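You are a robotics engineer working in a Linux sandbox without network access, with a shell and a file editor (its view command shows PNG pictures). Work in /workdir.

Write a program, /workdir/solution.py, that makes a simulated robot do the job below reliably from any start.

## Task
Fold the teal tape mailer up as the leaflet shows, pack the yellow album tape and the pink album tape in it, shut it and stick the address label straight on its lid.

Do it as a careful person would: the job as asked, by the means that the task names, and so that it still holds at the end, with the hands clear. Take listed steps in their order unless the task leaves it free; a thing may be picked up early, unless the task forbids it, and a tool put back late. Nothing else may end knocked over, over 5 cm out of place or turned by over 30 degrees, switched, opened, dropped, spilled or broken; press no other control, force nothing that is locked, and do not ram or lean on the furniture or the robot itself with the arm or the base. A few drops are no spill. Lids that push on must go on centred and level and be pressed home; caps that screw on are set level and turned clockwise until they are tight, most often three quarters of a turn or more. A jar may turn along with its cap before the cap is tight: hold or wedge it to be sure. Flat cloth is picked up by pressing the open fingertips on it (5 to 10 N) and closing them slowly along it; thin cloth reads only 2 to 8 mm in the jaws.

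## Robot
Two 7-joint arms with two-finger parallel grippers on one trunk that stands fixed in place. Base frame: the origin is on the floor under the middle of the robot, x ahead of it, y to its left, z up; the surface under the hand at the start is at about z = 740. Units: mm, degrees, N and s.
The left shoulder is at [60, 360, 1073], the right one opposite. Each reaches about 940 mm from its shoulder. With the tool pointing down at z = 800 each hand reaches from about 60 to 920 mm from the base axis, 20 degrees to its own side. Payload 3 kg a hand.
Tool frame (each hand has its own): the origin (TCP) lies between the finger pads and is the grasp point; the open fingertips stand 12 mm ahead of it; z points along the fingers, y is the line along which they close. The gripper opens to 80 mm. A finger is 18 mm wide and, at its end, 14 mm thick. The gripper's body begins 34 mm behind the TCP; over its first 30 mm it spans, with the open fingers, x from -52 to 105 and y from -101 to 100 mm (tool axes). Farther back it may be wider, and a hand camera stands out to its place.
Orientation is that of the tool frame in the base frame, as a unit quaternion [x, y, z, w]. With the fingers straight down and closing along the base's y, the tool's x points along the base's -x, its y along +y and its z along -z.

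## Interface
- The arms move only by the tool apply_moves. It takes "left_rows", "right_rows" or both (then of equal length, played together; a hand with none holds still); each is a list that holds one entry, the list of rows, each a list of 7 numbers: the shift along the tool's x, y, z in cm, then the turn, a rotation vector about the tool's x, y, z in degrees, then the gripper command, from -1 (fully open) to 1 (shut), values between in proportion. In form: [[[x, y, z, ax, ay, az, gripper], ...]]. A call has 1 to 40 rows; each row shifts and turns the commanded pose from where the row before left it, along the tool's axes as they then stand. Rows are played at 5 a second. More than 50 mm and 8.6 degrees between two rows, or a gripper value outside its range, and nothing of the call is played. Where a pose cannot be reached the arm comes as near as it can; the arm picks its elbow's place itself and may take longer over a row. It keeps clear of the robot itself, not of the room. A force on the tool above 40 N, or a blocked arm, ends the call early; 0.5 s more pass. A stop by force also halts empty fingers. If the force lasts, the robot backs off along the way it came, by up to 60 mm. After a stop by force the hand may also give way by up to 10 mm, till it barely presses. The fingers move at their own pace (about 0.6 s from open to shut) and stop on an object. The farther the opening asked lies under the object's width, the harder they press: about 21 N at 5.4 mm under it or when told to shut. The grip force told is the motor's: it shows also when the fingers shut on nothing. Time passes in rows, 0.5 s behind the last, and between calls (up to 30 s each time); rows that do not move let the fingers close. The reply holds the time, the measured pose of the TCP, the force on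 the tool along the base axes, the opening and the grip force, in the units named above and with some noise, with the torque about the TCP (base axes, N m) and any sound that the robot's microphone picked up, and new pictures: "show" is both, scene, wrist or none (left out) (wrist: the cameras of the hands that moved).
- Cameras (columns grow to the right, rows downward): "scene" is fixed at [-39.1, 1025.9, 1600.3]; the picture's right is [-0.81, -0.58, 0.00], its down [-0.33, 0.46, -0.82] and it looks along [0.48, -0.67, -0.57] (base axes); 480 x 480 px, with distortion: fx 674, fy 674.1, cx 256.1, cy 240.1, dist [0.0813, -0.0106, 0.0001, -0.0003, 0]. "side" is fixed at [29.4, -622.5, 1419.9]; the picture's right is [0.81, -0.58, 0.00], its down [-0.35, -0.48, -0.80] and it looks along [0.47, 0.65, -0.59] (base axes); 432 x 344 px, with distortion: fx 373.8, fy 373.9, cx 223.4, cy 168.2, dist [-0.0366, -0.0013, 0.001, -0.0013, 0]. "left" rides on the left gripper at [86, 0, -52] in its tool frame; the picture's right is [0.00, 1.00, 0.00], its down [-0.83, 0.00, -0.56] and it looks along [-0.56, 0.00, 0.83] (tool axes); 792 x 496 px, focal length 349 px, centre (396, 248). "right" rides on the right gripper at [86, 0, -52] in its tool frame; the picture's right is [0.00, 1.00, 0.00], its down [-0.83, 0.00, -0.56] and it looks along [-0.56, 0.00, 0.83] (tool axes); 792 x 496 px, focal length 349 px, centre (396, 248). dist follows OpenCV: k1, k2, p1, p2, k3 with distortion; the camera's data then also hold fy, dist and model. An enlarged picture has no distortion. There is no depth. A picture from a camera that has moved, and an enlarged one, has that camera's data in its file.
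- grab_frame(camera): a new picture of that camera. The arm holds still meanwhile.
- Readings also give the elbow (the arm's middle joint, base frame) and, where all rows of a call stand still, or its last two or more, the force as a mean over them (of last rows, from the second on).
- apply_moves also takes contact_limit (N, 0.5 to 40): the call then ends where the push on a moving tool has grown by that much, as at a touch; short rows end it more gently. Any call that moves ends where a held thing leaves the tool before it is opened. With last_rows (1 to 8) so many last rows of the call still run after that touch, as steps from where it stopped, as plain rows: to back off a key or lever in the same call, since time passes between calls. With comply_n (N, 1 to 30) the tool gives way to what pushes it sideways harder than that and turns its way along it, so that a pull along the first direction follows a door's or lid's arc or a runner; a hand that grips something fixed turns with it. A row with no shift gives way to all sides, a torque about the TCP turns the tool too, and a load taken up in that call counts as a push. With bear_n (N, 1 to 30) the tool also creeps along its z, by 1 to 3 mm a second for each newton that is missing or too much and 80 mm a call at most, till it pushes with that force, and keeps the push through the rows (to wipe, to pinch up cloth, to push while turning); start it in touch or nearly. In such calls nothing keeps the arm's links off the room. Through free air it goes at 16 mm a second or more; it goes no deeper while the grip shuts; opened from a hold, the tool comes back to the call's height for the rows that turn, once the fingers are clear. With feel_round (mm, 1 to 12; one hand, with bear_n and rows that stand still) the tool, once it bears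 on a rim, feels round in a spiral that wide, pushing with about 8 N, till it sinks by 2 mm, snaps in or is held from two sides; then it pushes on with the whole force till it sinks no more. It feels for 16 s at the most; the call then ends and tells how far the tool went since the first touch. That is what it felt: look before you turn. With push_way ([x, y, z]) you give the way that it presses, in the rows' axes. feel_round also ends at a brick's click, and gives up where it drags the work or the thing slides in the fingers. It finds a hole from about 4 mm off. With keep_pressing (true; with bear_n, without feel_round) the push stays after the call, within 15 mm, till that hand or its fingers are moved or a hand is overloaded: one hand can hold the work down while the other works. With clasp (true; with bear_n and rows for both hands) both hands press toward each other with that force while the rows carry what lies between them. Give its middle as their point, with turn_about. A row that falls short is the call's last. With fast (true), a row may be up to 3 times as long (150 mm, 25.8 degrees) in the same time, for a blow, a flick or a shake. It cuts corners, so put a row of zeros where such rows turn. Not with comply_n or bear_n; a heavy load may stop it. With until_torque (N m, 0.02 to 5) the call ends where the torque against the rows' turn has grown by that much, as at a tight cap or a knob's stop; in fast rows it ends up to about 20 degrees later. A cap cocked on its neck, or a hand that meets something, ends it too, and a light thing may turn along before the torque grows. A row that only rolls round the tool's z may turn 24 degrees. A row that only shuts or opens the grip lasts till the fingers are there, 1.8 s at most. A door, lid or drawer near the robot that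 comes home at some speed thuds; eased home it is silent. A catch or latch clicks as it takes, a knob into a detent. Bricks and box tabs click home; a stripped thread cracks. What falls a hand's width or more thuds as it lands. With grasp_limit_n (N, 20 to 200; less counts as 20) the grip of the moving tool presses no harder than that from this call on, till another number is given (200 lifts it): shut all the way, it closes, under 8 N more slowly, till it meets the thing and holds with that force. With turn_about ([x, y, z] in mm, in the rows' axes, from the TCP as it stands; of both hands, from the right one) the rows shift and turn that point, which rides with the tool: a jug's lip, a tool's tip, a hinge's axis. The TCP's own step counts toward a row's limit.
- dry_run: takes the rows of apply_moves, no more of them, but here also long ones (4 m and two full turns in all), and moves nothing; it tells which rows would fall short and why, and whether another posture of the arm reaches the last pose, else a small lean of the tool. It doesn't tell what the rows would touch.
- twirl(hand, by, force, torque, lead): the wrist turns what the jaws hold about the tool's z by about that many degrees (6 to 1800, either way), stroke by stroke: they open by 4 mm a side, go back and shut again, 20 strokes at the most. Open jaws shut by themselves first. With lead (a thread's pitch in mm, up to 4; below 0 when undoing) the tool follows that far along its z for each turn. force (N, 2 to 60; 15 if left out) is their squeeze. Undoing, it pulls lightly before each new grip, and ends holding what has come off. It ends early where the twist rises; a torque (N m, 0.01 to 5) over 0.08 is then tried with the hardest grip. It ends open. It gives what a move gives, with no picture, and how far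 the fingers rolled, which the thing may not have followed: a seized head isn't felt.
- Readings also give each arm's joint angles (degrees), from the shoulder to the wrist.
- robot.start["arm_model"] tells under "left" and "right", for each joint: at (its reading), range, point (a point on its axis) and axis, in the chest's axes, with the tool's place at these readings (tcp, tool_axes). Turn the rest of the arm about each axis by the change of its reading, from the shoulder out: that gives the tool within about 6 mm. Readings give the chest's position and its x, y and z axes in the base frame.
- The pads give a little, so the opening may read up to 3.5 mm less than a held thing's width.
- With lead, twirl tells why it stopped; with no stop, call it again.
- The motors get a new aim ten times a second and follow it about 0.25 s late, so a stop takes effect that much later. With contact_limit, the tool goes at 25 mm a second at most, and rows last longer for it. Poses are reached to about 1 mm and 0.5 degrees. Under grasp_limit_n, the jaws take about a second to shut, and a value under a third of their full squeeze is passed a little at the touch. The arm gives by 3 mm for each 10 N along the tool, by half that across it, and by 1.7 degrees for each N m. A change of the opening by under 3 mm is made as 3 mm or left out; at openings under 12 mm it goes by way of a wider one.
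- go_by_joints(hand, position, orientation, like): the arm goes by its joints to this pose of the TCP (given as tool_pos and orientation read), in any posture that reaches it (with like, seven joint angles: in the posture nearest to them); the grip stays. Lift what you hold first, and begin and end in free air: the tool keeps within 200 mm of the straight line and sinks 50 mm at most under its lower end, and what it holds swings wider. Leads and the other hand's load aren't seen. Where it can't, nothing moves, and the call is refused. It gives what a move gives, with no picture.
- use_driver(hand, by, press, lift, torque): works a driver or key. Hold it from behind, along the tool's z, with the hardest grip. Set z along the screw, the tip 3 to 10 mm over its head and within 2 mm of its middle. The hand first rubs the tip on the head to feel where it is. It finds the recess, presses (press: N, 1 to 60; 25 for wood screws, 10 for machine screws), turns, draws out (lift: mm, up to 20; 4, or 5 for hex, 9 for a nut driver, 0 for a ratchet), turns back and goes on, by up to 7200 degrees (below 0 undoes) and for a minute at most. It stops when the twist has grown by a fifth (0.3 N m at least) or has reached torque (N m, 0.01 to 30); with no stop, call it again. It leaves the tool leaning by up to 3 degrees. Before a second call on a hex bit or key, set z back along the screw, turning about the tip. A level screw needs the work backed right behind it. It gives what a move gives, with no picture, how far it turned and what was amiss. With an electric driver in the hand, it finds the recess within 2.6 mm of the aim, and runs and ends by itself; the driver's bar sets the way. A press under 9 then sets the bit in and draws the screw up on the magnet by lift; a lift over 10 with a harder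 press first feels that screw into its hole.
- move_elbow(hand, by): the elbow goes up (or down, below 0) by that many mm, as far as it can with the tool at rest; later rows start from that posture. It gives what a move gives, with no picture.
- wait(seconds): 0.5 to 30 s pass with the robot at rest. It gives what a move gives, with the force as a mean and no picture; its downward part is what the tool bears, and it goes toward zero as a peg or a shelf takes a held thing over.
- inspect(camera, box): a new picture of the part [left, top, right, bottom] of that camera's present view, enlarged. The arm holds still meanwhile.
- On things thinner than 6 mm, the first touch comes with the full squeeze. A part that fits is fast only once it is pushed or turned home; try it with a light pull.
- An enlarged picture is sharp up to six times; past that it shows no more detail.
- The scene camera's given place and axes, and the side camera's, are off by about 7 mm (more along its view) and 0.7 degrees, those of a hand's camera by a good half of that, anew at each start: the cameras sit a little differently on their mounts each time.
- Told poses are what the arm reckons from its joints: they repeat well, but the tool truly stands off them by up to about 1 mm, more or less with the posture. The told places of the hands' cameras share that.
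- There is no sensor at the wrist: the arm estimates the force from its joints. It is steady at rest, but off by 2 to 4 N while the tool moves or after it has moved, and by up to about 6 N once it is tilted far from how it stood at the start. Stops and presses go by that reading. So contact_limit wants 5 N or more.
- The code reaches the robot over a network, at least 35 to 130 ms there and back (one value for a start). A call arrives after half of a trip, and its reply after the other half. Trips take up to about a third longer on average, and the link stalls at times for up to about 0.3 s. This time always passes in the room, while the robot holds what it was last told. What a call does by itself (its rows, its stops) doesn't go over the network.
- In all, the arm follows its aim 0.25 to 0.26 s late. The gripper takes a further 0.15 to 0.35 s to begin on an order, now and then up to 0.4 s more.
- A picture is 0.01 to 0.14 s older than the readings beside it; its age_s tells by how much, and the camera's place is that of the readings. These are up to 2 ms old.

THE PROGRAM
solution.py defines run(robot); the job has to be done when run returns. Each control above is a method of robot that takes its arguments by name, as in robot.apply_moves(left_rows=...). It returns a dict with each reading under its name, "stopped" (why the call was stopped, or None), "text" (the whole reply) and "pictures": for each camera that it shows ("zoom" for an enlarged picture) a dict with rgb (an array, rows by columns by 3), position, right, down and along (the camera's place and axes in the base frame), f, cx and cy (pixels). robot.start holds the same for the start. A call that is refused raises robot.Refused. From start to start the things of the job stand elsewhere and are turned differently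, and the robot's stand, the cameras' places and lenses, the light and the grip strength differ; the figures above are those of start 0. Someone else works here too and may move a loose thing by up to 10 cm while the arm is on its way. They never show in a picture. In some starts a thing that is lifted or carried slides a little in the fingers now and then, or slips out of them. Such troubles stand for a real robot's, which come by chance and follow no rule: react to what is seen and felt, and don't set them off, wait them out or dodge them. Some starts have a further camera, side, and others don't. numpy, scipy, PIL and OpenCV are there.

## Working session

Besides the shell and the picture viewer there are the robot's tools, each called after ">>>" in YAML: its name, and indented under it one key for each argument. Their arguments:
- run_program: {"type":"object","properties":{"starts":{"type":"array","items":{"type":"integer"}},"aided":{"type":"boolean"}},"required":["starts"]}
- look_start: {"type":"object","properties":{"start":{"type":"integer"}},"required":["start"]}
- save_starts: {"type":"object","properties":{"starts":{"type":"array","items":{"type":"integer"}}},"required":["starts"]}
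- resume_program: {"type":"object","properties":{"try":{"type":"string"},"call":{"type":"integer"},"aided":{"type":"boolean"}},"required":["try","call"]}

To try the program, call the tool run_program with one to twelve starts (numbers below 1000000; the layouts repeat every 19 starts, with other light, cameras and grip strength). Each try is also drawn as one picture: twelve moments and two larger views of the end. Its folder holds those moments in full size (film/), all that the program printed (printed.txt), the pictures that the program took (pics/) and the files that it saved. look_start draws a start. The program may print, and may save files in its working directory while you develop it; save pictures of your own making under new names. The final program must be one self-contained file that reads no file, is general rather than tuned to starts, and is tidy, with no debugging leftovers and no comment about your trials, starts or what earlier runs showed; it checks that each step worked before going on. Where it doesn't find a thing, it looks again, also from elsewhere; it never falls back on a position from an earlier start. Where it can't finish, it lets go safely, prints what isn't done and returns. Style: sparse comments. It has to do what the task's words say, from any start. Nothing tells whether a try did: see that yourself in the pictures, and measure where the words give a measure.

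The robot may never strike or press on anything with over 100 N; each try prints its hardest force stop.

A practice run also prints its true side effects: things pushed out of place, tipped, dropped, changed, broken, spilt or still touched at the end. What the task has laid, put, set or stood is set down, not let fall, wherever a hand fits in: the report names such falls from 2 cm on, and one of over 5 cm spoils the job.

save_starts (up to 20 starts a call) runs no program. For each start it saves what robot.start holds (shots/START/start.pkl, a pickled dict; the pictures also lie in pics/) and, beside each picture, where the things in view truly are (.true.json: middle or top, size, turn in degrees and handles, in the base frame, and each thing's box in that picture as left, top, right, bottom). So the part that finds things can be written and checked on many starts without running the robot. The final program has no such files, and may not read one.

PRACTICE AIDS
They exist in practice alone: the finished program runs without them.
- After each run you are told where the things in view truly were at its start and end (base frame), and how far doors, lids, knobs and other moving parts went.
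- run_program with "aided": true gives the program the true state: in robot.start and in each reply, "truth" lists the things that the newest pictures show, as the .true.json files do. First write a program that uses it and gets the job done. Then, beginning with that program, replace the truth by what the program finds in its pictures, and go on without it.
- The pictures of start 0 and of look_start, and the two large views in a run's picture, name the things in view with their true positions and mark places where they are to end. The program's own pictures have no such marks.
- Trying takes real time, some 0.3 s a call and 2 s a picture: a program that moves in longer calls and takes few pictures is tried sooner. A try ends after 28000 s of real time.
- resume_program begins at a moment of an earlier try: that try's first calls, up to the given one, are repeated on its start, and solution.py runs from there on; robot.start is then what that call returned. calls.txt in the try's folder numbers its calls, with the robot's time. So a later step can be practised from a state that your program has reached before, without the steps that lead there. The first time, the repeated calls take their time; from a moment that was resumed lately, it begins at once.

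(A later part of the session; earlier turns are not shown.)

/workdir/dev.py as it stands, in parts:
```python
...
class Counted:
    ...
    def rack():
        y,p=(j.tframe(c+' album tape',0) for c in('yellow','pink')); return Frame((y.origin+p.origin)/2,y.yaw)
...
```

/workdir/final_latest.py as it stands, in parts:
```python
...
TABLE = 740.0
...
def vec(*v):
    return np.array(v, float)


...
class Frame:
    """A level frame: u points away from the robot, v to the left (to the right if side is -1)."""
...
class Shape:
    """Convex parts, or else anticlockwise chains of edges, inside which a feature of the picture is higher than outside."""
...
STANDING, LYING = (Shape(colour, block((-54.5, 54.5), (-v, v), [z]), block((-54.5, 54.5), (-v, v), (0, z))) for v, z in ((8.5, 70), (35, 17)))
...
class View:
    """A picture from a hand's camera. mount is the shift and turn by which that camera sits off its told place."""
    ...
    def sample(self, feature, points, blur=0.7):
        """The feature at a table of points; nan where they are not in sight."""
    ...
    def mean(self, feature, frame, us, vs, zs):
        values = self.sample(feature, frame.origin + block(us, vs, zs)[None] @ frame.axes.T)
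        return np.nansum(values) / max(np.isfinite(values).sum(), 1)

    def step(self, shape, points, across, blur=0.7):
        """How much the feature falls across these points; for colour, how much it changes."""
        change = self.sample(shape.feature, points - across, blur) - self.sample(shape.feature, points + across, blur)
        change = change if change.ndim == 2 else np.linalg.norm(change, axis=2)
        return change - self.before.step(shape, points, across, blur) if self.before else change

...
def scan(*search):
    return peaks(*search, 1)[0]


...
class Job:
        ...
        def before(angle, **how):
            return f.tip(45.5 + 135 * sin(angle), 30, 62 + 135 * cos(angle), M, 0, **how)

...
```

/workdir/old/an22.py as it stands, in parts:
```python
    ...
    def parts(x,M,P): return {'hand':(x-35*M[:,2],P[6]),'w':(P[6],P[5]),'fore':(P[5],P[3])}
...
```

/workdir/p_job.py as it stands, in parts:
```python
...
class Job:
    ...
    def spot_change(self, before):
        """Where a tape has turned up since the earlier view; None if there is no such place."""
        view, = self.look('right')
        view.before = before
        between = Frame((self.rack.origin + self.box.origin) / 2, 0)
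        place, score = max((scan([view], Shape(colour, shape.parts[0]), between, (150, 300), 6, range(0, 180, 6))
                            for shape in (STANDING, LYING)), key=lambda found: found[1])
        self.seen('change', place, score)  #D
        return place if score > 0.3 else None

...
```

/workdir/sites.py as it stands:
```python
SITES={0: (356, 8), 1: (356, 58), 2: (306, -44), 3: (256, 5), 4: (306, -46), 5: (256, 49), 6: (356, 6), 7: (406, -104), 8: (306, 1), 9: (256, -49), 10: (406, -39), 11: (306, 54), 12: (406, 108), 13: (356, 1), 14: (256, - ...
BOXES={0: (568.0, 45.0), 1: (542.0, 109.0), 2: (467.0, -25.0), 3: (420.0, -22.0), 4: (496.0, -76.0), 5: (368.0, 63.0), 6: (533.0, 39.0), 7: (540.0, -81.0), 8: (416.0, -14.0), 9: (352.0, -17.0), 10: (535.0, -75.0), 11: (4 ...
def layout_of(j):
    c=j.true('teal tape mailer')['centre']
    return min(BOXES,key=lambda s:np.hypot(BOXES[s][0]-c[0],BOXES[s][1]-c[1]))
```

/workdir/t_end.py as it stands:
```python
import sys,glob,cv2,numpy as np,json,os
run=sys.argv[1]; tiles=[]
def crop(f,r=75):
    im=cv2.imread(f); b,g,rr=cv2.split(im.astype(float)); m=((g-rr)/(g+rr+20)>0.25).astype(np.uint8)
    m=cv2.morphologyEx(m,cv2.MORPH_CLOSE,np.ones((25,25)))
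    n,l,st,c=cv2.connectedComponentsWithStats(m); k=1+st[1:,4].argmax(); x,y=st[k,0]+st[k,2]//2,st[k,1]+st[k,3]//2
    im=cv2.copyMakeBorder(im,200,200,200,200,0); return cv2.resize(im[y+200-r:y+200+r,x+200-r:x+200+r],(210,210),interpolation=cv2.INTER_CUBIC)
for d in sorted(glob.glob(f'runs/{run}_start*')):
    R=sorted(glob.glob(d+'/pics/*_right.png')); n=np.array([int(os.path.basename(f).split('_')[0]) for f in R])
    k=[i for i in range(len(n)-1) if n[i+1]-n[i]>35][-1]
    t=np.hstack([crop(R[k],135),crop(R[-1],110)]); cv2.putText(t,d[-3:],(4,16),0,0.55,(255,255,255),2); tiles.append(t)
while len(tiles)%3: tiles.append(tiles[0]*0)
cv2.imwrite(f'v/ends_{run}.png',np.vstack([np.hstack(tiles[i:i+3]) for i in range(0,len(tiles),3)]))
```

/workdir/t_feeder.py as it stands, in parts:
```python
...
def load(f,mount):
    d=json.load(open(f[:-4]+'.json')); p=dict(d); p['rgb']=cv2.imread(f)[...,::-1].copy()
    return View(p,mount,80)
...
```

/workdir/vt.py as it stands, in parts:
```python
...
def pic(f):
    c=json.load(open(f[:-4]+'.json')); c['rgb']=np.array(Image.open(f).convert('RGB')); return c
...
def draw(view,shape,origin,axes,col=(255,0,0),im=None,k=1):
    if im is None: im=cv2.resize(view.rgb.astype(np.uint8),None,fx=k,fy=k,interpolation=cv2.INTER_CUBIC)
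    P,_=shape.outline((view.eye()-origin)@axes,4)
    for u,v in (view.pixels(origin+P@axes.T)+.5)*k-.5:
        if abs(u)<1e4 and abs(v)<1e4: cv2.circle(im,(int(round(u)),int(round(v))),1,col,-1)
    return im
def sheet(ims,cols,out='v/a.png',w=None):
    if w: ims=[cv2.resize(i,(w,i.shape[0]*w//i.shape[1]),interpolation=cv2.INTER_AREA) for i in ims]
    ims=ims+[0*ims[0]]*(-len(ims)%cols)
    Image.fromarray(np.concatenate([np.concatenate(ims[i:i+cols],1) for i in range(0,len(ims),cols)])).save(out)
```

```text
truly, at the end (base frame, mm): teal tape mailer middle [418.0, -41.0, 741.0], turned -89.0 degrees; yellow album tape middle [438.0, -43.0, 751.0], turned 91.0 degrees; teal tape mailer inside top [422.0, -41.0, 743.0], turned -89.0 degrees; pink album tape middle [437.0, -43.0, 768.0], turned 91.0 degrees; address label middle [419.0, -61.0, 802.0], turned -89.0 degrees; teal tape mailer left wall top middle [417.0, 44.0, 803.0], turned to 85.5 degrees (shut 90.0, open 0.0); label feeder middle [433.0, 273.0, 777.0], turned -90.0 degrees; teal tape mailer right wall top middle [419.0, -126.0, 803.0], turned to 81.0 degrees (shut 90.0, open 0.0); teal tape mailer left outer wall middle [417.0, 47.0, 772.0], turned to 89.6 degrees (shut 90.0, open 0.0); teal tape mailer left lid wing middle [418.0, 32.0, 778.0], turned to 99.3 degrees (shut 90.0, open 0.0); teal tape mailer left inner wall middle [417.0, 40.0, 773.0], turned to 93.8 degrees (shut 90.0, open 0.0); teal tape mailer left front ear middle [385.0, 44.0, 771.0], turned to 89.5 degrees (shut 90.0, open 0.0); teal tape mailer left back ear middle [448.0, 44.0, 770.0], turned to 89.5 degrees (shut 90.0, open 0.0); teal tape mailer right outer wall middle [419.0, -130.0, 772.0], turned to 89.6 degrees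 (shut 90.0, open 0.0); teal tape mailer right lid wing middle [420.0, -116.0, 778.0], turned to 95.2 degrees (shut 90.0, open 0.0); teal tape mailer right inner wall middle [419.0, -123.0, 774.0], turned to 98.2 degrees (shut 90.0, open 0.0)
truly, parts that move: teal tape mailer left inner wall turns from 90 (shut) to 0 (open) degrees: 0 at the start, 0 to 116.6 on the way, 93.8 at the end; teal tape mailer right inner wall turns from 90 (shut) to 0 (open) degrees: 0 at the start, 0 to 120.2 on the way, 98.2 at the end; teal tape mailer right back ear turns from 90 (shut) to 0 (open) degrees: 0 at the start, -0.1 to 133.1 on the way, 89.5 at the end; teal tape mailer left wall top turns from 90 (shut) to 0 (open) degrees: 0 at the start, 0 to 99 on the way, 85.5 at the end; teal tape mailer right wall top turns from 90 (shut) to 0 (open) degrees: 0 at the start, 0 to 81.2 on the way, 81 at the end; teal tape mailer right outer wall turns from 90 (shut) to 0 (open) degrees: -0 at the start, -0.7 to 99.4 on the way, 89.6 at the end; teal tape mailer right lid wing turns from 90 (shut) to 0 (open) degrees: 0 at the start, -0.5 to 166.1 on the way, 95.2 at the end; teal tape mailer left outer wall turns from 90 (shut) to 0 (open) degrees: -0 at the start, -0.1 to 90.4 on the way, 89.6 at the end
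The mailer is folded, packed, shut and labelled.

start 257: the program ran to its end; ended at 525 s after 234 calls; force stops 0; side effects: none; picture: runs/146_start257/film.png
truly, at the start (base frame, mm): teal tape mailer middle [535.0, -75.0, 741.0], turned -73.0 degrees; yellow album tape middle [633.0, -379.0, 783.0], turned 94.0 degrees; teal tape mailer inside top [539.0, -74.0, 743.0], turned -73.0 degrees; pink album tape middle [563.0, -385.0, 783.0], turned 94.0 degrees; address label middle [546.0, 353.0, 815.0], turned -122.0 degrees; tape holder middle [598.0, -382.0, 751.0], turned 94.0 degrees; teal tape mailer right inner wall middle [589.0, -254.0, 741.0], turned to 0.0 degrees (shut 90.0, open 0.0); teal tape mailer right wall top middle [580.0, -222.0, 741.0], turned to 0.0 degrees (shut 90.0, open 0.0); teal tape mailer right front ear middle [485.0, -205.0, 741.0], turned to -0.0 degrees (shut 90.0, open 0.0); preamp tube middle [570.0, -557.0, 780.0], turned -90.0 degrees; teal tape mailer right outer wall middle [570.0, -189.0, 741.0], turned to -0.0 degrees (shut 90.0, open 0.0); power tube middle [635.0, -557.0, 794.0], turned -90.0 degrees; teal tape mailer left back ear middle [586.0, 55.0, 741.0], turned to 0.0 degrees (shut 90.0, open 0.0); teal tape mailer left inner wall middle [482.0, 103.0, 741.0], turned to 0.0 degrees (shut 90.0, open 0.0); label feeder middle [578.0, 333.0, 777.0], turned -122.0 degrees; teal tape mailer left lid wing middle [672.0, 70.0, 741.0], turned to 0.0 degrees (shut 90.0, open 0.0)
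truly, at the end (base frame, mm): teal tape mailer middle [472.0, -38.0, 741.0], turned -89.0 degrees; yellow album tape middle [491.0, -40.0, 751.0], turned 91.0 degrees; teal tape mailer inside top [476.0, -38.0, 743.0], turned -89.0 degrees; pink album tape middle [490.0, -38.0, 768.0], turned 91.0 degrees; address label middle [474.0, -58.0, 802.0], turned -89.0 degrees; teal tape mailer left wall top middle [470.0, 47.0, 803.0], turned to 85.1 degrees (shut 90.0, open 0.0); teal tape mailer right wall top middle [473.0, -123.0, 803.0], turned to 79.9 degrees (shut 90.0, open 0.0); teal tape mailer left front ear middle [438.0, 46.0, 771.0], turned to 89.5 degrees (shut 90.0, open 0.0); teal tape mailer left outer wall middle [470.0, 50.0, 772.0], turned to 89.6 degrees (shut 90.0, open 0.0); teal tape mailer left lid wing middle [471.0, 35.0, 778.0], turned to 100.2 degrees (shut 90.0, open 0.0); teal tape mailer left inner wall middle [470.0, 43.0, 773.0], turned to 94.2 degrees (shut 90.0, open 0.0); teal tape mailer right front ear middle [441.0, -124.0, 771.0], turned to 89.5 degrees (shut 90.0, open 0.0); teal tape mailer left back ear middle [501.0, 47.0, 770.0], turned to 89.5 degrees (shut 90.0, open 0.0); teal tape mailer right outer wall middle [473.0, -127.0, 772.0], turned to 89.6 degrees (shut 90.0, open 0.0); teal tape mailer right lid wing middle [474.0, -113.0, 778.0], turned to 95.5 degrees (shut 90.0, open 0.0); teal tape mailer right inner wall middle [473.0, -120.0, 774.0], turned to 99.4 degrees (shut 90.0, open 0.0)
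truly, parts that move: teal tape mailer right inner wall turns from 90 (shut) to 0 (open) degrees: 0 at the start, 0 to 120 on the way, 99.4 at the end; teal tape mailer right wall top turns from 90 (shut) to 0 (open) degrees: 0 at the start, 0 to 80.2 on the way, 79.9 at the end; teal tape mailer right front ear turns from 90 (shut) to 0 (open) degrees: -0 at the start, -0 to 141.6 on the way, 89.5 at the end; teal tape mailer right outer wall turns from 90 (shut) to 0 (open) degrees: -0 at the start, -0.6 to 99.9 on the way, 89.6 at the end; teal tape mailer left back ear turns from 90 (shut) to 0 (open) degrees: 0 at the start, 0 to 122.5 on the way, 89.5 at the end; teal tape mailer left inner wall turns from 90 (shut) to 0 (open) degrees: 0 at the start, 0 to 113.9 on the way, 94.2 at the end; teal tape mailer left lid wing turns from 90 (shut) to 0 (open) degrees: 0 at the start, 0 to 168 on the way, 100.2 at the end; teal tape mailer left wall top turns from 90 (shut) to 0 (open) degrees: 0 at the start, 0 to 99 on the way, 85.1 at the end
The mailer is folded, packed, shut and labelled.

start 258: the program ran to its end; ended at 535 s after 232 calls; force stops 0; side effects: none; picture: runs/146_start258/film.png
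truly, at the start (base frame, mm): teal tape mailer middle [433.0, 53.0, 741.0], turned -90.0 degrees; yellow album tape middle [542.0, -268.0, 783.0], turned 139.0 degrees; teal tape mailer inside top [437.0, 53.0, 743.0], turned -90.0 degrees; pink album tape middle [496.0, -321.0, 783.0], turned 139.0 degrees; address label middle [489.0, 433.0, 815.0], turned -112.0 degrees; tape holder middle [519.0, -294.0, 751.0], turned 139.0 degrees; pickup leaflet middle [726.0, -320.0, 873.0], turned 90.0 degrees; teal tape mailer right inner wall middle [433.0, -133.0, 741.0], turned to 0.0 degrees (shut 90.0, open 0.0); teal tape mailer right wall top middle [433.0, -100.0, 741.0], turned to 0.0 degrees (shut 90.0, open 0.0); teal tape mailer right back ear middle [519.0, -57.0, 741.0], turned to 0.0 degrees (shut 90.0, open 0.0); power tube middle [535.0, -457.0, 794.0], turned -90.0 degrees; teal tape mailer left back ear middle [519.0, 162.0, 741.0], turned to 0.0 degrees (shut 90.0, open 0.0); teal tape mailer right outer wall middle [433.0, -66.0, 741.0], turned to -0.0 degrees (shut 90.0, open 0.0); teal tape mailer right lid wing middle [606.0, -47.0, 741.0], turned to 0.0 degrees (shut 90.0, open 0.0); teal tape mailer left outer wall middle [434.0, 172.0, 741.0], turned to -0.0 degrees (shut 90.0, open 0.0); teal tape mailer left wall top middle [434.0, 206.0, 741.0], turned to 0.0 degrees (shut 90.0, open 0.0)
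truly, at the end (base frame, mm): teal tape mailer middle [438.0, 21.0, 741.0], turned -90.0 degrees; yellow album tape middle [457.0, 23.0, 751.0], turned 90.0 degrees; teal tape mailer inside top [442.0, 21.0, 743.0], turned -90.0 degrees; pink album tape middle [457.0, 24.0, 768.0], turned 90.0 degrees; address label middle [438.0, 3.0, 802.0], turned -90.0 degrees; teal tape mailer right wall top middle [438.0, -64.0, 803.0], turned to 87.9 degrees (shut 90.0, open 0.0); teal tape mailer right outer wall middle [438.0, -67.0, 772.0], turned to 89.6 degrees (shut 90.0, open 0.0); teal tape mailer right front ear middle [406.0, -64.0, 771.0], turned to 89.5 degrees (shut 90.0, open 0.0); teal tape mailer right lid wing middle [439.0, -53.0, 778.0], turned to 97.5 degrees (shut 90.0, open 0.0); teal tape mailer right inner wall middle [438.0, -60.0, 773.0], turned to 91.4 degrees (shut 90.0, open 0.0); teal tape mailer left wall top middle [438.0, 106.0, 803.0], turned to 84.3 degrees (shut 90.0, open 0.0); teal tape mailer right back ear middle [469.0, -64.0, 770.0], turned to 89.5 degrees (shut 90.0, open 0.0); teal tape mailer lid middle [438.0, 21.0, 800.0], turned to 91.5 degrees (shut 90.0, open 0.0); label feeder middle [524.0, 418.0, 777.0], turned -112.0 degrees; teal tape mailer left outer wall middle [437.0, 110.0, 772.0], turned to 89.6 degrees (shut 90.0, open 0.0); teal tape mailer left front ear middle [406.0, 106.0, 771.0], turned to 89.5 degrees (shut 90.0, open 0.0)
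truly, parts that move: teal tape mailer right inner wall turns from 90 (shut) to 0 (open) degrees: 0 at the start, 0 to 120.1 on the way, 91.4 at the end; teal tape mailer right wall top turns from 90 (shut) to 0 (open) degrees: 0 at the start, 0 to 88.1 on the way, 87.9 at the end; teal tape mailer right back ear turns from 90 (shut) to 0 (open) degrees: 0 at the start, -0.1 to 135.2 on the way, 89.5 at the end; teal tape mailer left back ear turns from 90 (shut) to 0 (open) degrees: 0 at the start, 0 to 131.9 on the way, 89.5 at the end; teal tape mailer right outer wall turns from 90 (shut) to 0 (open) degrees: -0 at the start, -0.8 to 99.7 on the way, 89.6 at the end; teal tape mailer right lid wing turns from 90 (shut) to 0 (open) degrees: 0 at the start, -0.5 to 168.4 on the way, 97.5 at the end; teal tape mailer left outer wall turns from 90 (shut) to 0 (open) degrees: -0 at the start, -0.1 to 90.4 on the way, 89.6 at the end; teal tape mailer left wall top turns from 90 (shut) to 0 (open) degrees: 0 at the start, 0 to 99.1 on the way, 84.3 at the end
The mailer is folded, packed, shut and labelled.

start 259: the program ran to its end; ended at 566 s after 254 calls; force stops 0; side effects: none; picture: runs/146_start259/film.png
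truly, at the start (base frame, mm): teal tape mailer middle [551.0, 123.0, 741.0], turned -100.0 degrees; yellow album tape middle [571.0, -224.0, 783.0], turned -109.0 degrees; teal tape mailer inside top [554.0, 123.0, 743.0], turned -100.0 degrees; pink album tape middle [637.0, -247.0, 783.0], turned -109.0 degrees; address label middle [545.0, 454.0, 815.0], turned -82.0 degrees; tape holder middle [604.0, -236.0, 751.0], turned -109.0 degrees; power tube middle [635.0, -407.0, 794.0], turned -90.0 degrees; pickup leaflet middle [826.0, -270.0, 873.0], turned 90.0 degrees; preamp tube middle [570.0, -407.0, 780.0], turned -90.0 degrees; rectifier tube middle [635.0, -465.0, 788.0], turned -90.0 degrees; preamp tube middle [570.0, -465.0, 780.0], turned -90.0 degrees; label feeder middle [583.0, 459.0, 777.0], turned -82.0 degrees; tube block middle [590.0, -465.0, 750.0], turned -90.0 degrees; teal tape mailer right inner wall middle [518.0, -60.0, 741.0], turned to 0.0 degrees (shut 90.0, open 0.0); power tube middle [635.0, -523.0, 794.0], turned -90.0 degrees; teal tape mailer right wall top middle [524.0, -27.0, 741.0], turned to 0.0 degrees (shut 90.0, open 0.0)
truly, at the end (base frame, mm): teal tape mailer middle [477.0, 67.0, 741.0], turned -90.0 degrees; yellow album tape middle [496.0, 66.0, 751.0], turned -90.0 degrees; teal tape mailer inside top [481.0, 67.0, 743.0], turned -90.0 degrees; pink album tape middle [496.0, 67.0, 768.0], turned -90.0 degrees; address label middle [479.0, 47.0, 802.0], turned -90.0 degrees; teal tape mailer right wall top middle [477.0, -18.0, 803.0], turned to 80.0 degrees (shut 90.0, open 0.0); teal tape mailer right front ear middle [445.0, -18.0, 771.0], turned to 89.5 degrees (shut 90.0, open 0.0); teal tape mailer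 right outer wall middle [477.0, -21.0, 772.0], turned to 89.6 degrees (shut 90.0, open 0.0); teal tape mailer right lid wing middle [478.0, -7.0, 778.0], turned to 97.3 degrees (shut 90.0, open 0.0); teal tape mailer right inner wall middle [477.0, -14.0, 774.0], turned to 99.2 degrees (shut 90.0, open 0.0); teal tape mailer left wall top middle [477.0, 152.0, 803.0], turned to 85.7 degrees (shut 90.0, open 0.0); teal tape mailer right back ear middle [508.0, -18.0, 770.0], turned to 89.5 degrees (shut 90.0, open 0.0); teal tape mailer lid middle [477.0, 67.0, 800.0], turned to 91.5 degrees (shut 90.0, open 0.0); teal tape mailer left front ear middle [445.0, 152.0, 771.0], turned to 89.5 degrees (shut 90.0, open 0.0); teal tape mailer left outer wall middle [477.0, 156.0, 772.0], turned to 89.6 degrees (shut 90.0, open 0.0); teal tape mailer front wall middle [420.0, 67.0, 772.0], turned to 89.3 degrees (shut 90.0, open 0.0)
truly, parts that move: teal tape mailer right inner wall turns from 90 (shut) to 0 (open) degrees: 0 at the start, 0 to 119.7 on the way, 99.2 at the end; teal tape mailer right wall top turns from 90 (shut) to 0 (open) degrees: 0 at the start, 0 to 80.2 on the way, 80 at the end; teal tape mailer left inner wall turns from 90 (shut) to 0 (open) degrees: 0 at the start, 0 to 117.6 on the way, 93.6 at the end; teal tape mailer left wall top turns from 90 (shut) to 0 (open) degrees: 0 at the start, 0 to 99 on the way, 85.7 at the end; teal tape mailer left outer wall turns from 90 (shut) to 0 (open) degrees: -0 at the start, -0.1 to 90.4 on the way, 89.6 at the end; teal tape mailer left front ear turns from 90 (shut) to 0 (open) degrees: -0 at the start, -1 to 152.3 on the way, 89.5 at the end; teal tape mailer front wall turns from 90 (shut) to 0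 (open) degrees: 0 at the start, -31.5 to 92.4 on the way, 89.3 at the end; teal tape mailer right front ear turns from 90 (shut) to 0 (open) degrees: -0 at the start, -0 to 142.6 on the way, 89.5 at the end
Trying again: the tape is not in the right hand.
Trying again: the fallen tape is not to be seen.
The mailer is folded, packed, shut and labelled.

start 260: the program ran to its end; ended at 512 s after 230 calls; force stops 0; side effects: none; picture: runs/146_start260/film.png
truly, at the start (base frame, mm): teal tape mailer middle [436.0, 10.0, 741.0], turned -91.0 degrees; yellow album tape middle [579.0, -417.0, 783.0], turned 18.0 degrees; teal tape mailer inside top [440.0, 10.0, 743.0], turned -91.0 degrees; pink album tape middle [557.0, -350.0, 783.0], turned 18.0 degrees; address label middle [460.0, 348.0, 815.0], turned -95.0 degrees; teal tape mailer left lid wing middle [611.0, 106.0, 741.0], turned to 0.0 degrees (shut 90.0, open 0.0); teal tape mailer right inner wall middle [433.0, -176.0, 741.0], turned to 0.0 degrees (shut 90.0, open 0.0); teal tape mailer left back ear middle [523.0, 118.0, 741.0], turned to 0.0 degrees (shut 90.0, open 0.0); tape holder middle [568.0, -384.0, 751.0], turned 18.0 degrees; teal tape mailer right wall top middle [433.0, -143.0, 741.0], turned to 0.0 degrees (shut 90.0, open 0.0); teal tape mailer right back ear middle [520.0, -102.0, 741.0], turned to 0.0 degrees (shut 90.0, open 0.0); teal tape mailer right outer wall middle [434.0, -109.0, 741.0], turned to -0.0 degrees (shut 90.0, open 0.0); teal tape mailer lid middle [608.0, 7.0, 741.0], turned to -0.0 degrees (shut 90.0, open 0.0); teal tape mailer right lid wing middle [607.0, -93.0, 741.0], turned to 0.0 degrees (shut 90.0, open 0.0); teal tape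 mailer back wall middle [523.0, 8.0, 741.0], turned to -0.0 degrees (shut 90.0, open 0.0); teal tape mailer left outer wall middle [438.0, 129.0, 741.0], turned to -0.0 degrees (shut 90.0, open 0.0)
truly, at the end (base frame, mm): teal tape mailer middle [441.0, 4.0, 741.0], turned -90.0 degrees; yellow album tape middle [461.0, 5.0, 751.0], turned 90.0 degrees; teal tape mailer inside top [445.0, 4.0, 743.0], turned -90.0 degrees; pink album tape middle [460.0, 6.0, 768.0], turned 90.0 degrees; address label middle [442.0, -16.0, 802.0], turned -89.0 degrees; teal tape mailer right wall top middle [441.0, -82.0, 803.0], turned to 80.0 degrees (shut 90.0, open 0.0); teal tape mailer left wall top middle [440.0, 89.0, 803.0], turned to 83.4 degrees (shut 90.0, open 0.0); label feeder middle [497.0, 344.0, 777.0], turned -95.0 degrees; teal tape mailer right outer wall middle [441.0, -85.0, 772.0], turned to 89.6 degrees (shut 90.0, open 0.0); teal tape mailer right front ear middle [409.0, -82.0, 771.0], turned to 89.5 degrees (shut 90.0, open 0.0); teal tape mailer left outer wall middle [440.0, 92.0, 772.0], turned to 89.6 degrees (shut 90.0, open 0.0); teal tape mailer left front ear middle [409.0, 89.0, 771.0], turned to 89.5 degrees (shut 90.0, open 0.0); teal tape mailer right lid wing middle [442.0, -71.0, 778.0], turned to 96.3 degrees (shut 90.0, open 0.0); teal tape mailer right inner wall middle [441.0, -78.0, 774.0], turned to 99.2 degrees (shut 90.0, open 0.0); teal tape mailer left lid wing middle [441.0, 78.0, 778.0], turned to 96.9 degrees (shut 90.0, open 0.0); teal tape mailer left inner wall middle [441.0, 85.0, 773.0], turned to 95.9 degrees (shut 90.0, open 0.0)
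truly, parts that move: teal tape mailer left lid wing turns from 90 (shut) to 0 (open) degrees: 0 at the start, -5.9 to 167.6 on the way, 96.9 at the end; teal tape mailer right inner wall turns from 90 (shut) to 0 (open) degrees: 0 at the start, 0 to 119.8 on the way, 99.2 at the end; teal tape mailer left back ear turns from 90 (shut) to 0 (open) degrees: 0 at the start, 0 to 130.2 on the way, 89.5 at the end; teal tape mailer right wall top turns from 90 (shut) to 0 (open) degrees: 0 at the start, 0 to 80.2 on the way, 80 at the end; teal tape mailer right back ear turns from 90 (shut) to 0 (open) degrees: 0 at the start, -0.1 to 130.1 on the way, 89.5 at the end; teal tape mailer right outer wall turns from 90 (shut) to 0 (open) degrees: -0 at the start, -0.8 to 100.4 on the way, 89.6 at the end; teal tape mailer lid turns from 90 (shut) to 0 (open) degrees: -0 at the start, -4.4 to 91.5 on the way, 91.5 at the end; teal tape mailer right lid wing turns from 90 (shut) to 0 (open) degrees: 0 at the start, 0 to 166.9 on the way, 96.3 at the end
The mailer is folded, packed, shut and labelled.
```

```bash
cd /workdir
cp p_job.py old/p_job_146.py; cp p_eyes.py old/p_eyes_146.py; python3 t_end.py 146; ls runs/146_start259/pics/*_right.png | xargs -n1 basename | cut -c1-3 | tr '\n' ' '; grep -v '^[0-9]* [0-9.]* s [a-z_]*$' runs/146_start259/calls.txt | head
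```

```text
000 007 013 017 023 027 128 130 132 135 148 149 150 151 153 155 163 164 165 167 169 177 184 186 195 197 199 201 208 215 217 262 264 266 282 297 299 
```

View /workdir/v/ends_146.png

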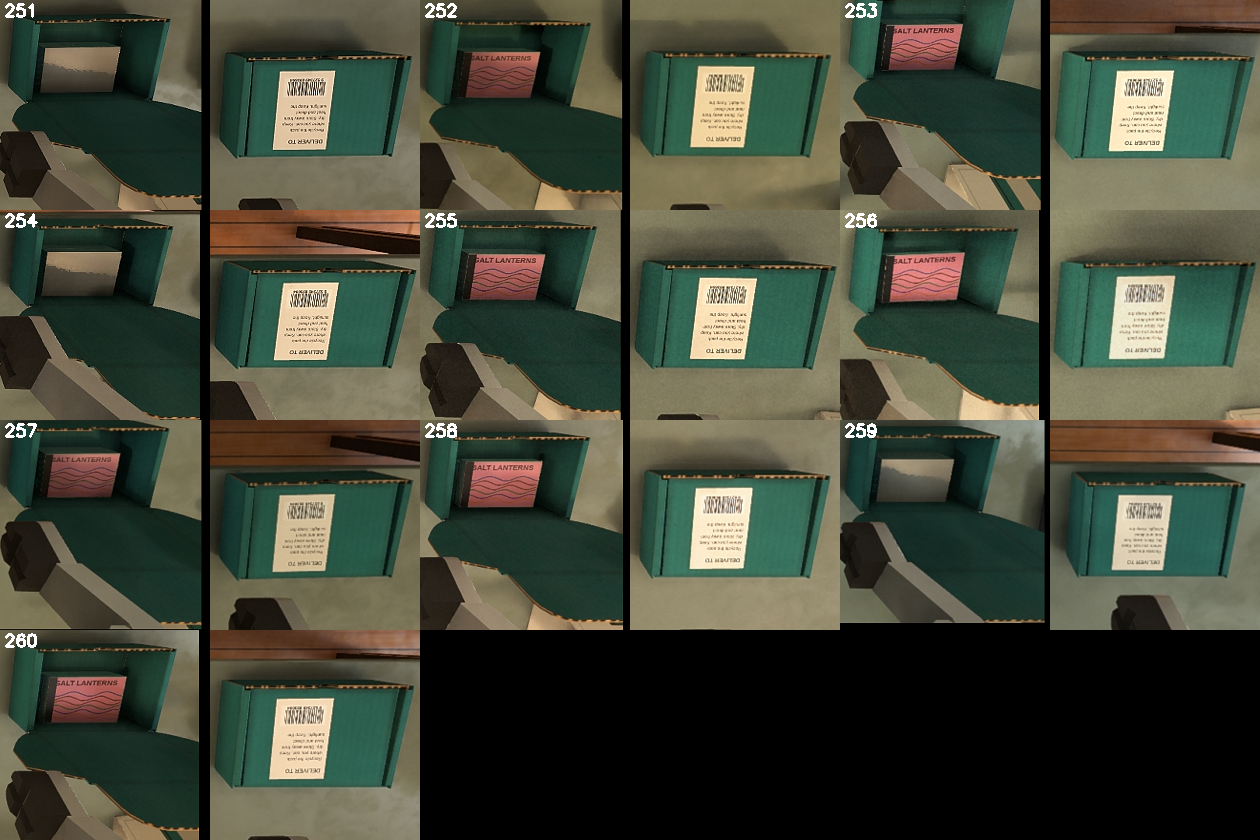

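```bash
cd /workdir && python3 - <<'EOF'
import cv2,glob,os,numpy as np
def t(f):
    im=cv2.resize(cv2.imread(f),(440,276),interpolation=cv2.INTER_AREA); cv2.putText(im,f.split('start')[1][:3]+' '+os.path.basename(f)[:3],(4,18),0,0.6,(255,255,255),2); return im
R=sorted(glob.glob('runs/146_start251/pics/*_right.png')); n=[int(os.path.basename(f)[:3]) for f in R]; print(n)
k=[i for i in range(len(n)-1) if n[i+1]-n[i]>35][-1]
mid=[f for f,m in zip(R,n) if 135<m<160]
A=[t(R[k-9]),t(R[k-6]),t(R[k])]
B=[t(f'runs/146_start259/pics/{m}_right.png') for m in(130,151,153,155,165,167)]
cv2.imwrite('v/a.png',np.vstack([np.hstack(A),np.hstack(B[:3]),np.hstack(B[3:])]))
EOF
```

```text
[0, 7, 13, 17, 23, 27, 131, 133, 136, 138, 146, 152, 154, 163, 165, 167, 170, 177, 184, 186, 230, 232, 234, 240, 266, 268]
```

View /workdir/v/a.png

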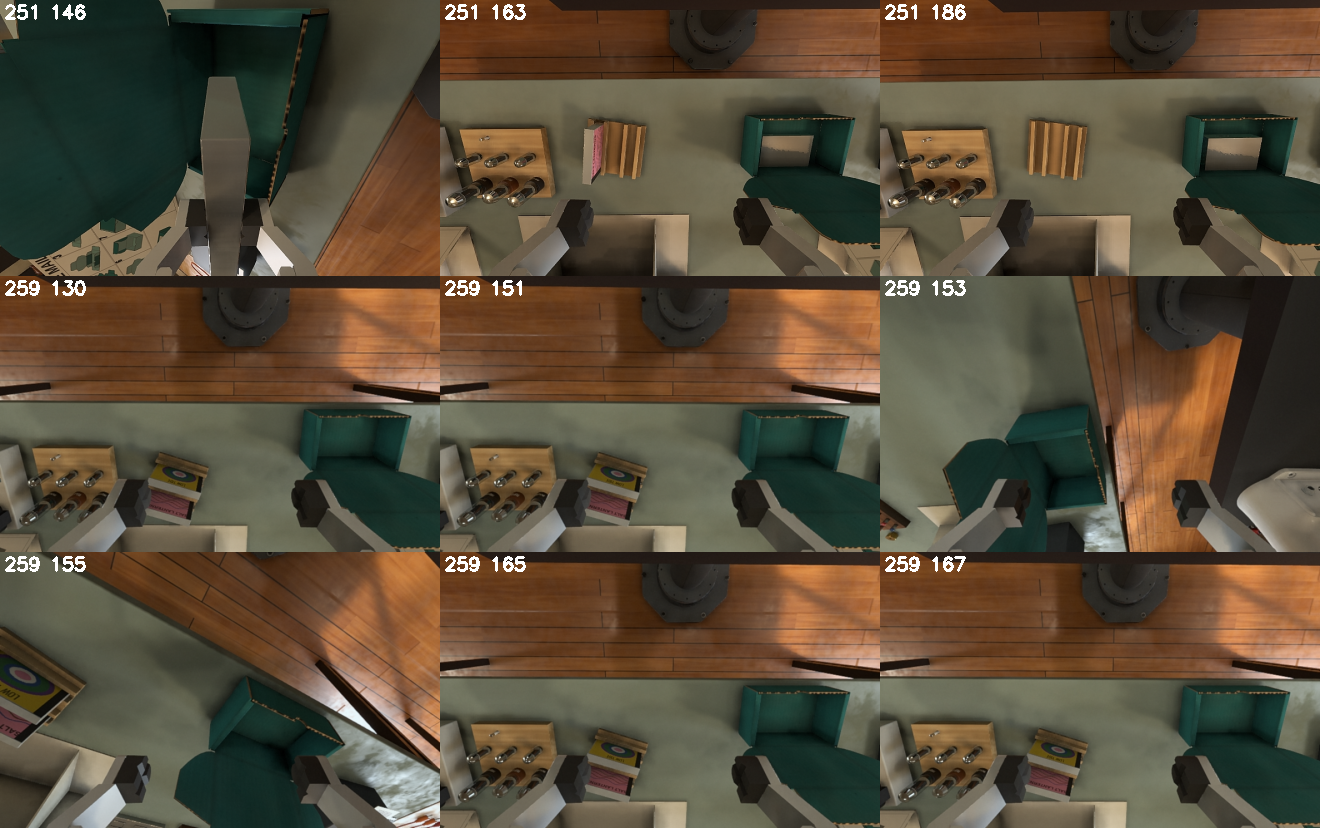

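```bash
cd /workdir && cat > t_259.py <<'EOF'
from vt import *
d='runs/146_start259/pics/'
b=View(pic(d+'130_right.png'),np.zeros(6),80); ims=[]
for n in('150','165'):
    v=View(pic(d+n+'_right.png'),np.zeros(6),80); v.before=b
    print(n,(v.position-b.position).round(1),np.degrees(Rotation.from_matrix(b.axes.T@v.axes).magnitude()).round(2),json.load(open(d+n+'_right.json'))['age_s'])
    between=Frame(((604+477)/2,(-236+148)/2,740),0)
    for shape in(STANDING,LYING):
        s=Shape(colour,shape.parts[0]); f,sc=scan([v],s,between,(150,300),6,range(0,180,6)); print(f.origin,f.yaw,round(sc,2))
        if shape is STANDING: im=np.clip(128+2*(v.rgb-b.rgb),0,255).astype(np.uint8)
        draw(v,s,f.origin,f.axes,im=im)
    ims.append(im)
sheet(ims,2,w=600)
EOF
python3 t_259.py; cat runs/*/trace.txt | grep '> change' | awk '{print $3}' | sort -n | tr '\n' ' '
```

```text
150 [ 0.3 -0.7 -0.2] 0.35 0.05
[390.5 172.  740. ] 78 0.4
[420.5 202.  740. ] 84 0.17
165 [-0.3 -0.3  0.1] 0.2 0.04
[426.5 142.  740. ] 90 0.18
[ 606.5 -218.   740. ] 168 0.16
0.07 0.08 0.09 0.09 0.14 0.14 0.18 0.19 0.19 0.21 0.24 0.28 0.42 0.43 0.45 0.51 0.51 0.58 0.59 0.61 0.62 0.62 0.63 0.64 0.66 0.67 0.68 0.71 0.72 0.74 0.75 0.76 0.76 0.77 0.78 0.78 0.79 0.79 0.79 0.79 0.79 0.79 0.79 0.79 0.79 0.80 0.80 0.80 0.80 0.80 0.80 0.80 
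```

View /workdir/v/a.png

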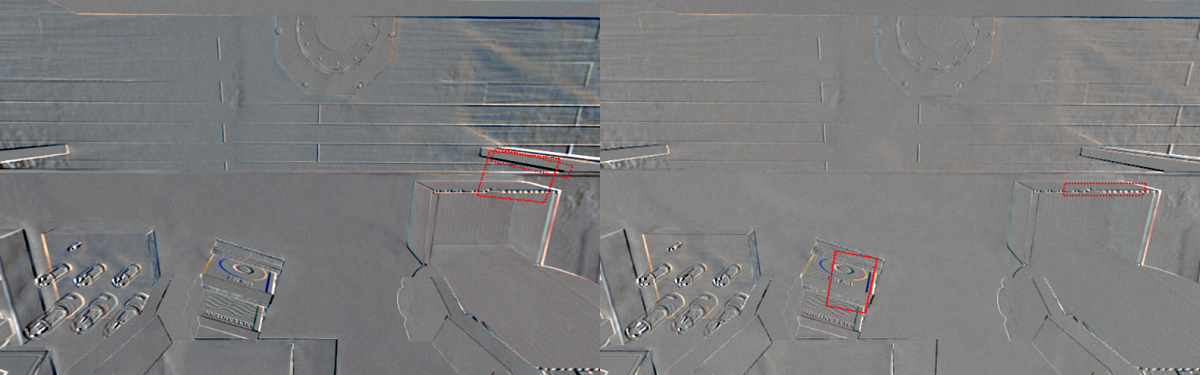

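```bash
cd /workdir && cat > t_chg.py <<'EOF'
from vt import *
from multiprocessing import Pool
T,S=pickle.load(open('set.pkl','rb'))
C=[]
for f in sorted(glob.glob('runs/*/snaps.pkl')):
    d=os.path.dirname(f); sn=pickle.load(open(f,'rb'))
    fs=[g for g in sorted(glob.glob(d+'/pics/*.png'),key=lambda g:int(os.path.basename(g).split('_')[0])) if not os.path.basename(g).startswith('000') and g[-8:] in('left.png','ight.png')]
    if not any(s['line']=='spot_change' for s in sn) or len(fs)<len(sn): continue
    fs=fs[len(fs)-len(sn):]; b=None
    for s,g in zip(sn,fs):
        if s['line'] in('pack_tape','bring','experiment') and s['cam']=='right': b=g
        if s['line']=='spot_change' and b and 'right' in g: C.append((b,g,s['box'][0],s['mount']))
d='runs/146_start259/pics/'
C+=[(d+'130_right.png',d+n+'_right.png',vec(477,148,740),np.zeros(6)) for n in('150','165')]
def step2(self,shape,points,across,blur=0.7):
    change=self.sample(shape.feature,points-across,blur)-self.sample(shape.feature,points+across,blur)
    change=change if change.ndim==2 else np.linalg.norm(change,axis=2)
    return change-1.25*self.before.step(shape,points,across,blur) if self.before else change
step1=View.step
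def one(c):
    b,g,box,m=c; st=int(g.split('start')[1].split('/')[0]); e=SITES[st%19][0]
    v=View(pic(g),m,80); v.before=View(pic(b),m,80); mid=(T[st%19][:2]+box[:2])/2; out=[]
    for x,stp in((mid[0],step1),(max(mid[0],e+160),step1),(max(mid[0],e+160),step2)):
        View.step=stp
        f,sc=max((scan([v],Shape(colour,sh.parts[0]),Frame((x,mid[1],740),0),(150,300),6,range(0,180,6)) for sh in(STANDING,LYING)),key=lambda q:q[1])
        out.append((round(float(sc),2),int(f.origin[0]-e),int(f.origin[1])))
    return out,g[5:17]+g[-14:-10]
with Pool(2) as p: R=sorted(p.map(one,C))
print(len(R))
for o,g in R[:22]: print(g,*o)
print([o[2][0] for o,g in R[22:]])
EOF
OMP_NUM_THREADS=1 python3 t_chg.py
```

```text
44
143_start235/200 (0.07, -17, 67) (0.07, 196, -52) (0.03, 226, 1)
122_start183/178 (0.09, 94, 122) (0.09, 94, 122) (0.01, 154, 128)
115_start184/060 (0.13, 178, -396) (0.13, 178, -396) (0.02, 208, -24)
116_start183/177 (0.14, 76, 152) (0.14, 76, 152) (0.02, 286, -309)
146_start259/165 (0.18, 20, 142) (0.21, 22, 142) (0.06, 202, -127)
115_start184/098 (0.18, 286, 131) (0.18, 268, -300) (0.1, 286, 131)
093_start118/176 (0.19, 137, -384) (0.2, 244, -408) (0.13, 244, -408)
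143_start235/230 (0.19, 156, -100) (0.19, 154, -124) (0.11, 160, -502)
115_start184/079 (0.24, 184, -384) (0.24, 184, -384) (0.11, 268, -348)
143_start235/215 (0.27, -17, -46) (0.19, 262, -412) (0.12, 262, -412)
146_start259/150 (0.4, -15, 172) (0.24, 22, 118) (0.07, 202, -127)
104_start165/157 (0.44, 160, -452) (0.44, 160, -452) (0.37, 196, -440)
115_start184/030 (0.44, 190, -384) (0.45, 160, -432) (0.42, 196, -396)
115_start186/030 (0.5, 175, -462) (0.5, 175, -462) (0.42, 157, -432)
115_start185/030 (0.51, 81, -513) (0.52, 82, -513) (0.39, 52, -501)
117_start183/152 (0.61, 105, -219) (0.6, 106, -219) (0.52, 190, -255)
117_start183/168 (0.61, 117, -195) (0.61, 118, -195) (0.52, 190, -255)
121_start183/152 (0.64, 123, -219) (0.64, 124, -219) (0.62, 208, -261)
116_start183/152 (0.65, 195, -243) (0.64, 196, -243) (0.61, 196, -243)
119_start183/152 (0.65, 243, -243) (0.64, 208, -255) (0.63, 208, -255)
095_start118/176 (0.66, 148, -20) (0.66, 148, -20) (0.65, 148, -20)
118_start183/152 (0.67, 213, -273) (0.66, 214, -273) (0.64, 214, -273)
[0.66, 0.71, 0.74, 0.72, 0.75, 0.78, 0.79, 0.77, 0.79, 0.8, 0.79, 0.76, 0.79, 0.8, 0.79, 0.8, 0.8, 0.8, 0.8, 0.8, 0.79, 0.8]
```

```bash
cd /workdir && python3 - <<'EOF'
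s=open('p_job.py').read()
a="""        between = Frame((self.rack.origin + self.box.origin) / 2, 0)
"""
b="""        x, y, _ = (self.rack.origin + self.box.origin) / 2
        between = Frame((max(x, self.edge + 160), y, TABLE), 0)
"""
assert a in s; s=s.replace(a,b).replace("return place if score > 0.3 else None","return place if score > 0.33 else None"); open('p_job.py','w').write(s)
EOF
python3 - <<'EOF'
import pickle,cv2,numpy as np,glob
T,S=pickle.load(open('/workdir/set.pkl','rb'))
import os; os.chdir('/workdir')
R=[]
for st,o in S.items():
    for h in o:
        im=cv2.imread(o[h][0]); R.append((np.percentile(im.max(2),1).round(),np.median(im).round(),round(float((im.min(2)>245).mean()),2),st,h))
R.sort(); print(R[:2],R[-6:],sep='\n'); print(sorted(r[1] for r in R)[:5],sorted(r[1] for r in R)[-6:])
d=os.path.dirname(S[155]['left'][0]); print(sorted(os.listdir(d))[:60:2])
a=cv2.imread(S[155]['left'][0]); b=cv2.imread(S[155]['right'][0]); cv2.imwrite('v/a.png',cv2.resize(np.hstack([a,b]),None,fx=.75,fy=.75,interpolation=cv2.INTER_AREA))
EOF
```

```text
[(np.float64(17.0), np.float64(63.0), 0.0, 240, 'right'), (np.float64(17.0), np.float64(69.0), 0.0, 103, 'left')]
[(np.float64(41.0), np.float64(124.0), 0.0, 3, 'right'), (np.float64(42.0), np.float64(117.0), 0.0, 201, 'left'), (np.float64(43.0), np.float64(111.0), 0.0, 235, 'left'), (np.float64(43.0), np.float64(120.0), 0.0, 112, 'left'), (np.float64(45.0), np.float64(128.0), 0.0, 41, 'left'), (np.float64(132.0), np.float64(255.0), 0.64, 155, 'left')]
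[np.float64(61.0), np.float64(63.0), np.float64(63.0), np.float64(64.0), np.float64(65.0)] [np.float64(120.0), np.float64(122.0), np.float64(124.0), np.float64(127.0), np.float64(128.0), np.float64(255.0)]
['000_left.json', '000_right.json', '000_scene.json', '000_side.json', '005_left.json', '006_right.json', '009_left.json', '010_right.json', '015_left.json', '016_right.json']
```

View /workdir/v/a.png

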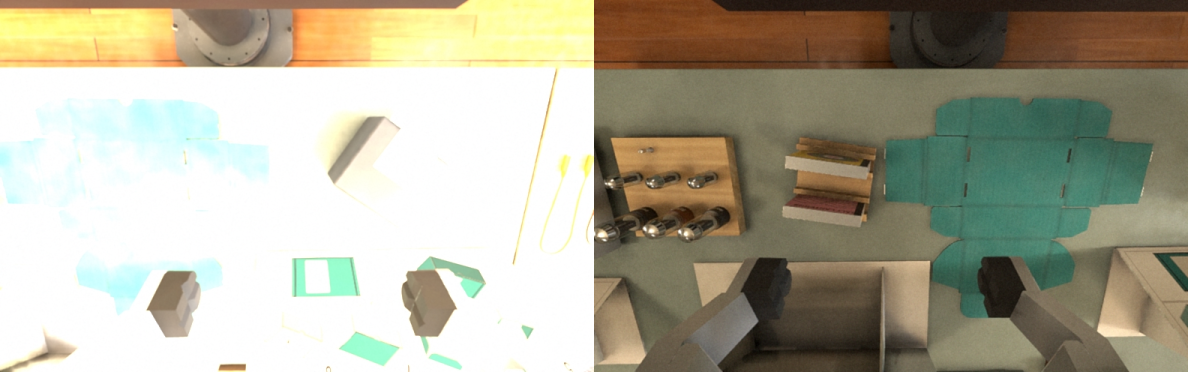

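```bash
cd /workdir && python3 fin.py; cp solution.py old/final_147.py; diff old/final_146.py solution.py
```

```text
unused in teal {'b'}
unused in wood {'b'}
1248 lines; longest 145
881c881,882
<         between = Frame((self.rack.origin + self.box.origin) / 2, 0)
---
>         x, y, _ = (self.rack.origin + self.box.origin) / 2
>         between = Frame((max(x, self.edge + 160), y, TABLE), 0)
884c885
<         return place if score > 0.3 else None
---
>         return place if score > 0.33 else None
```

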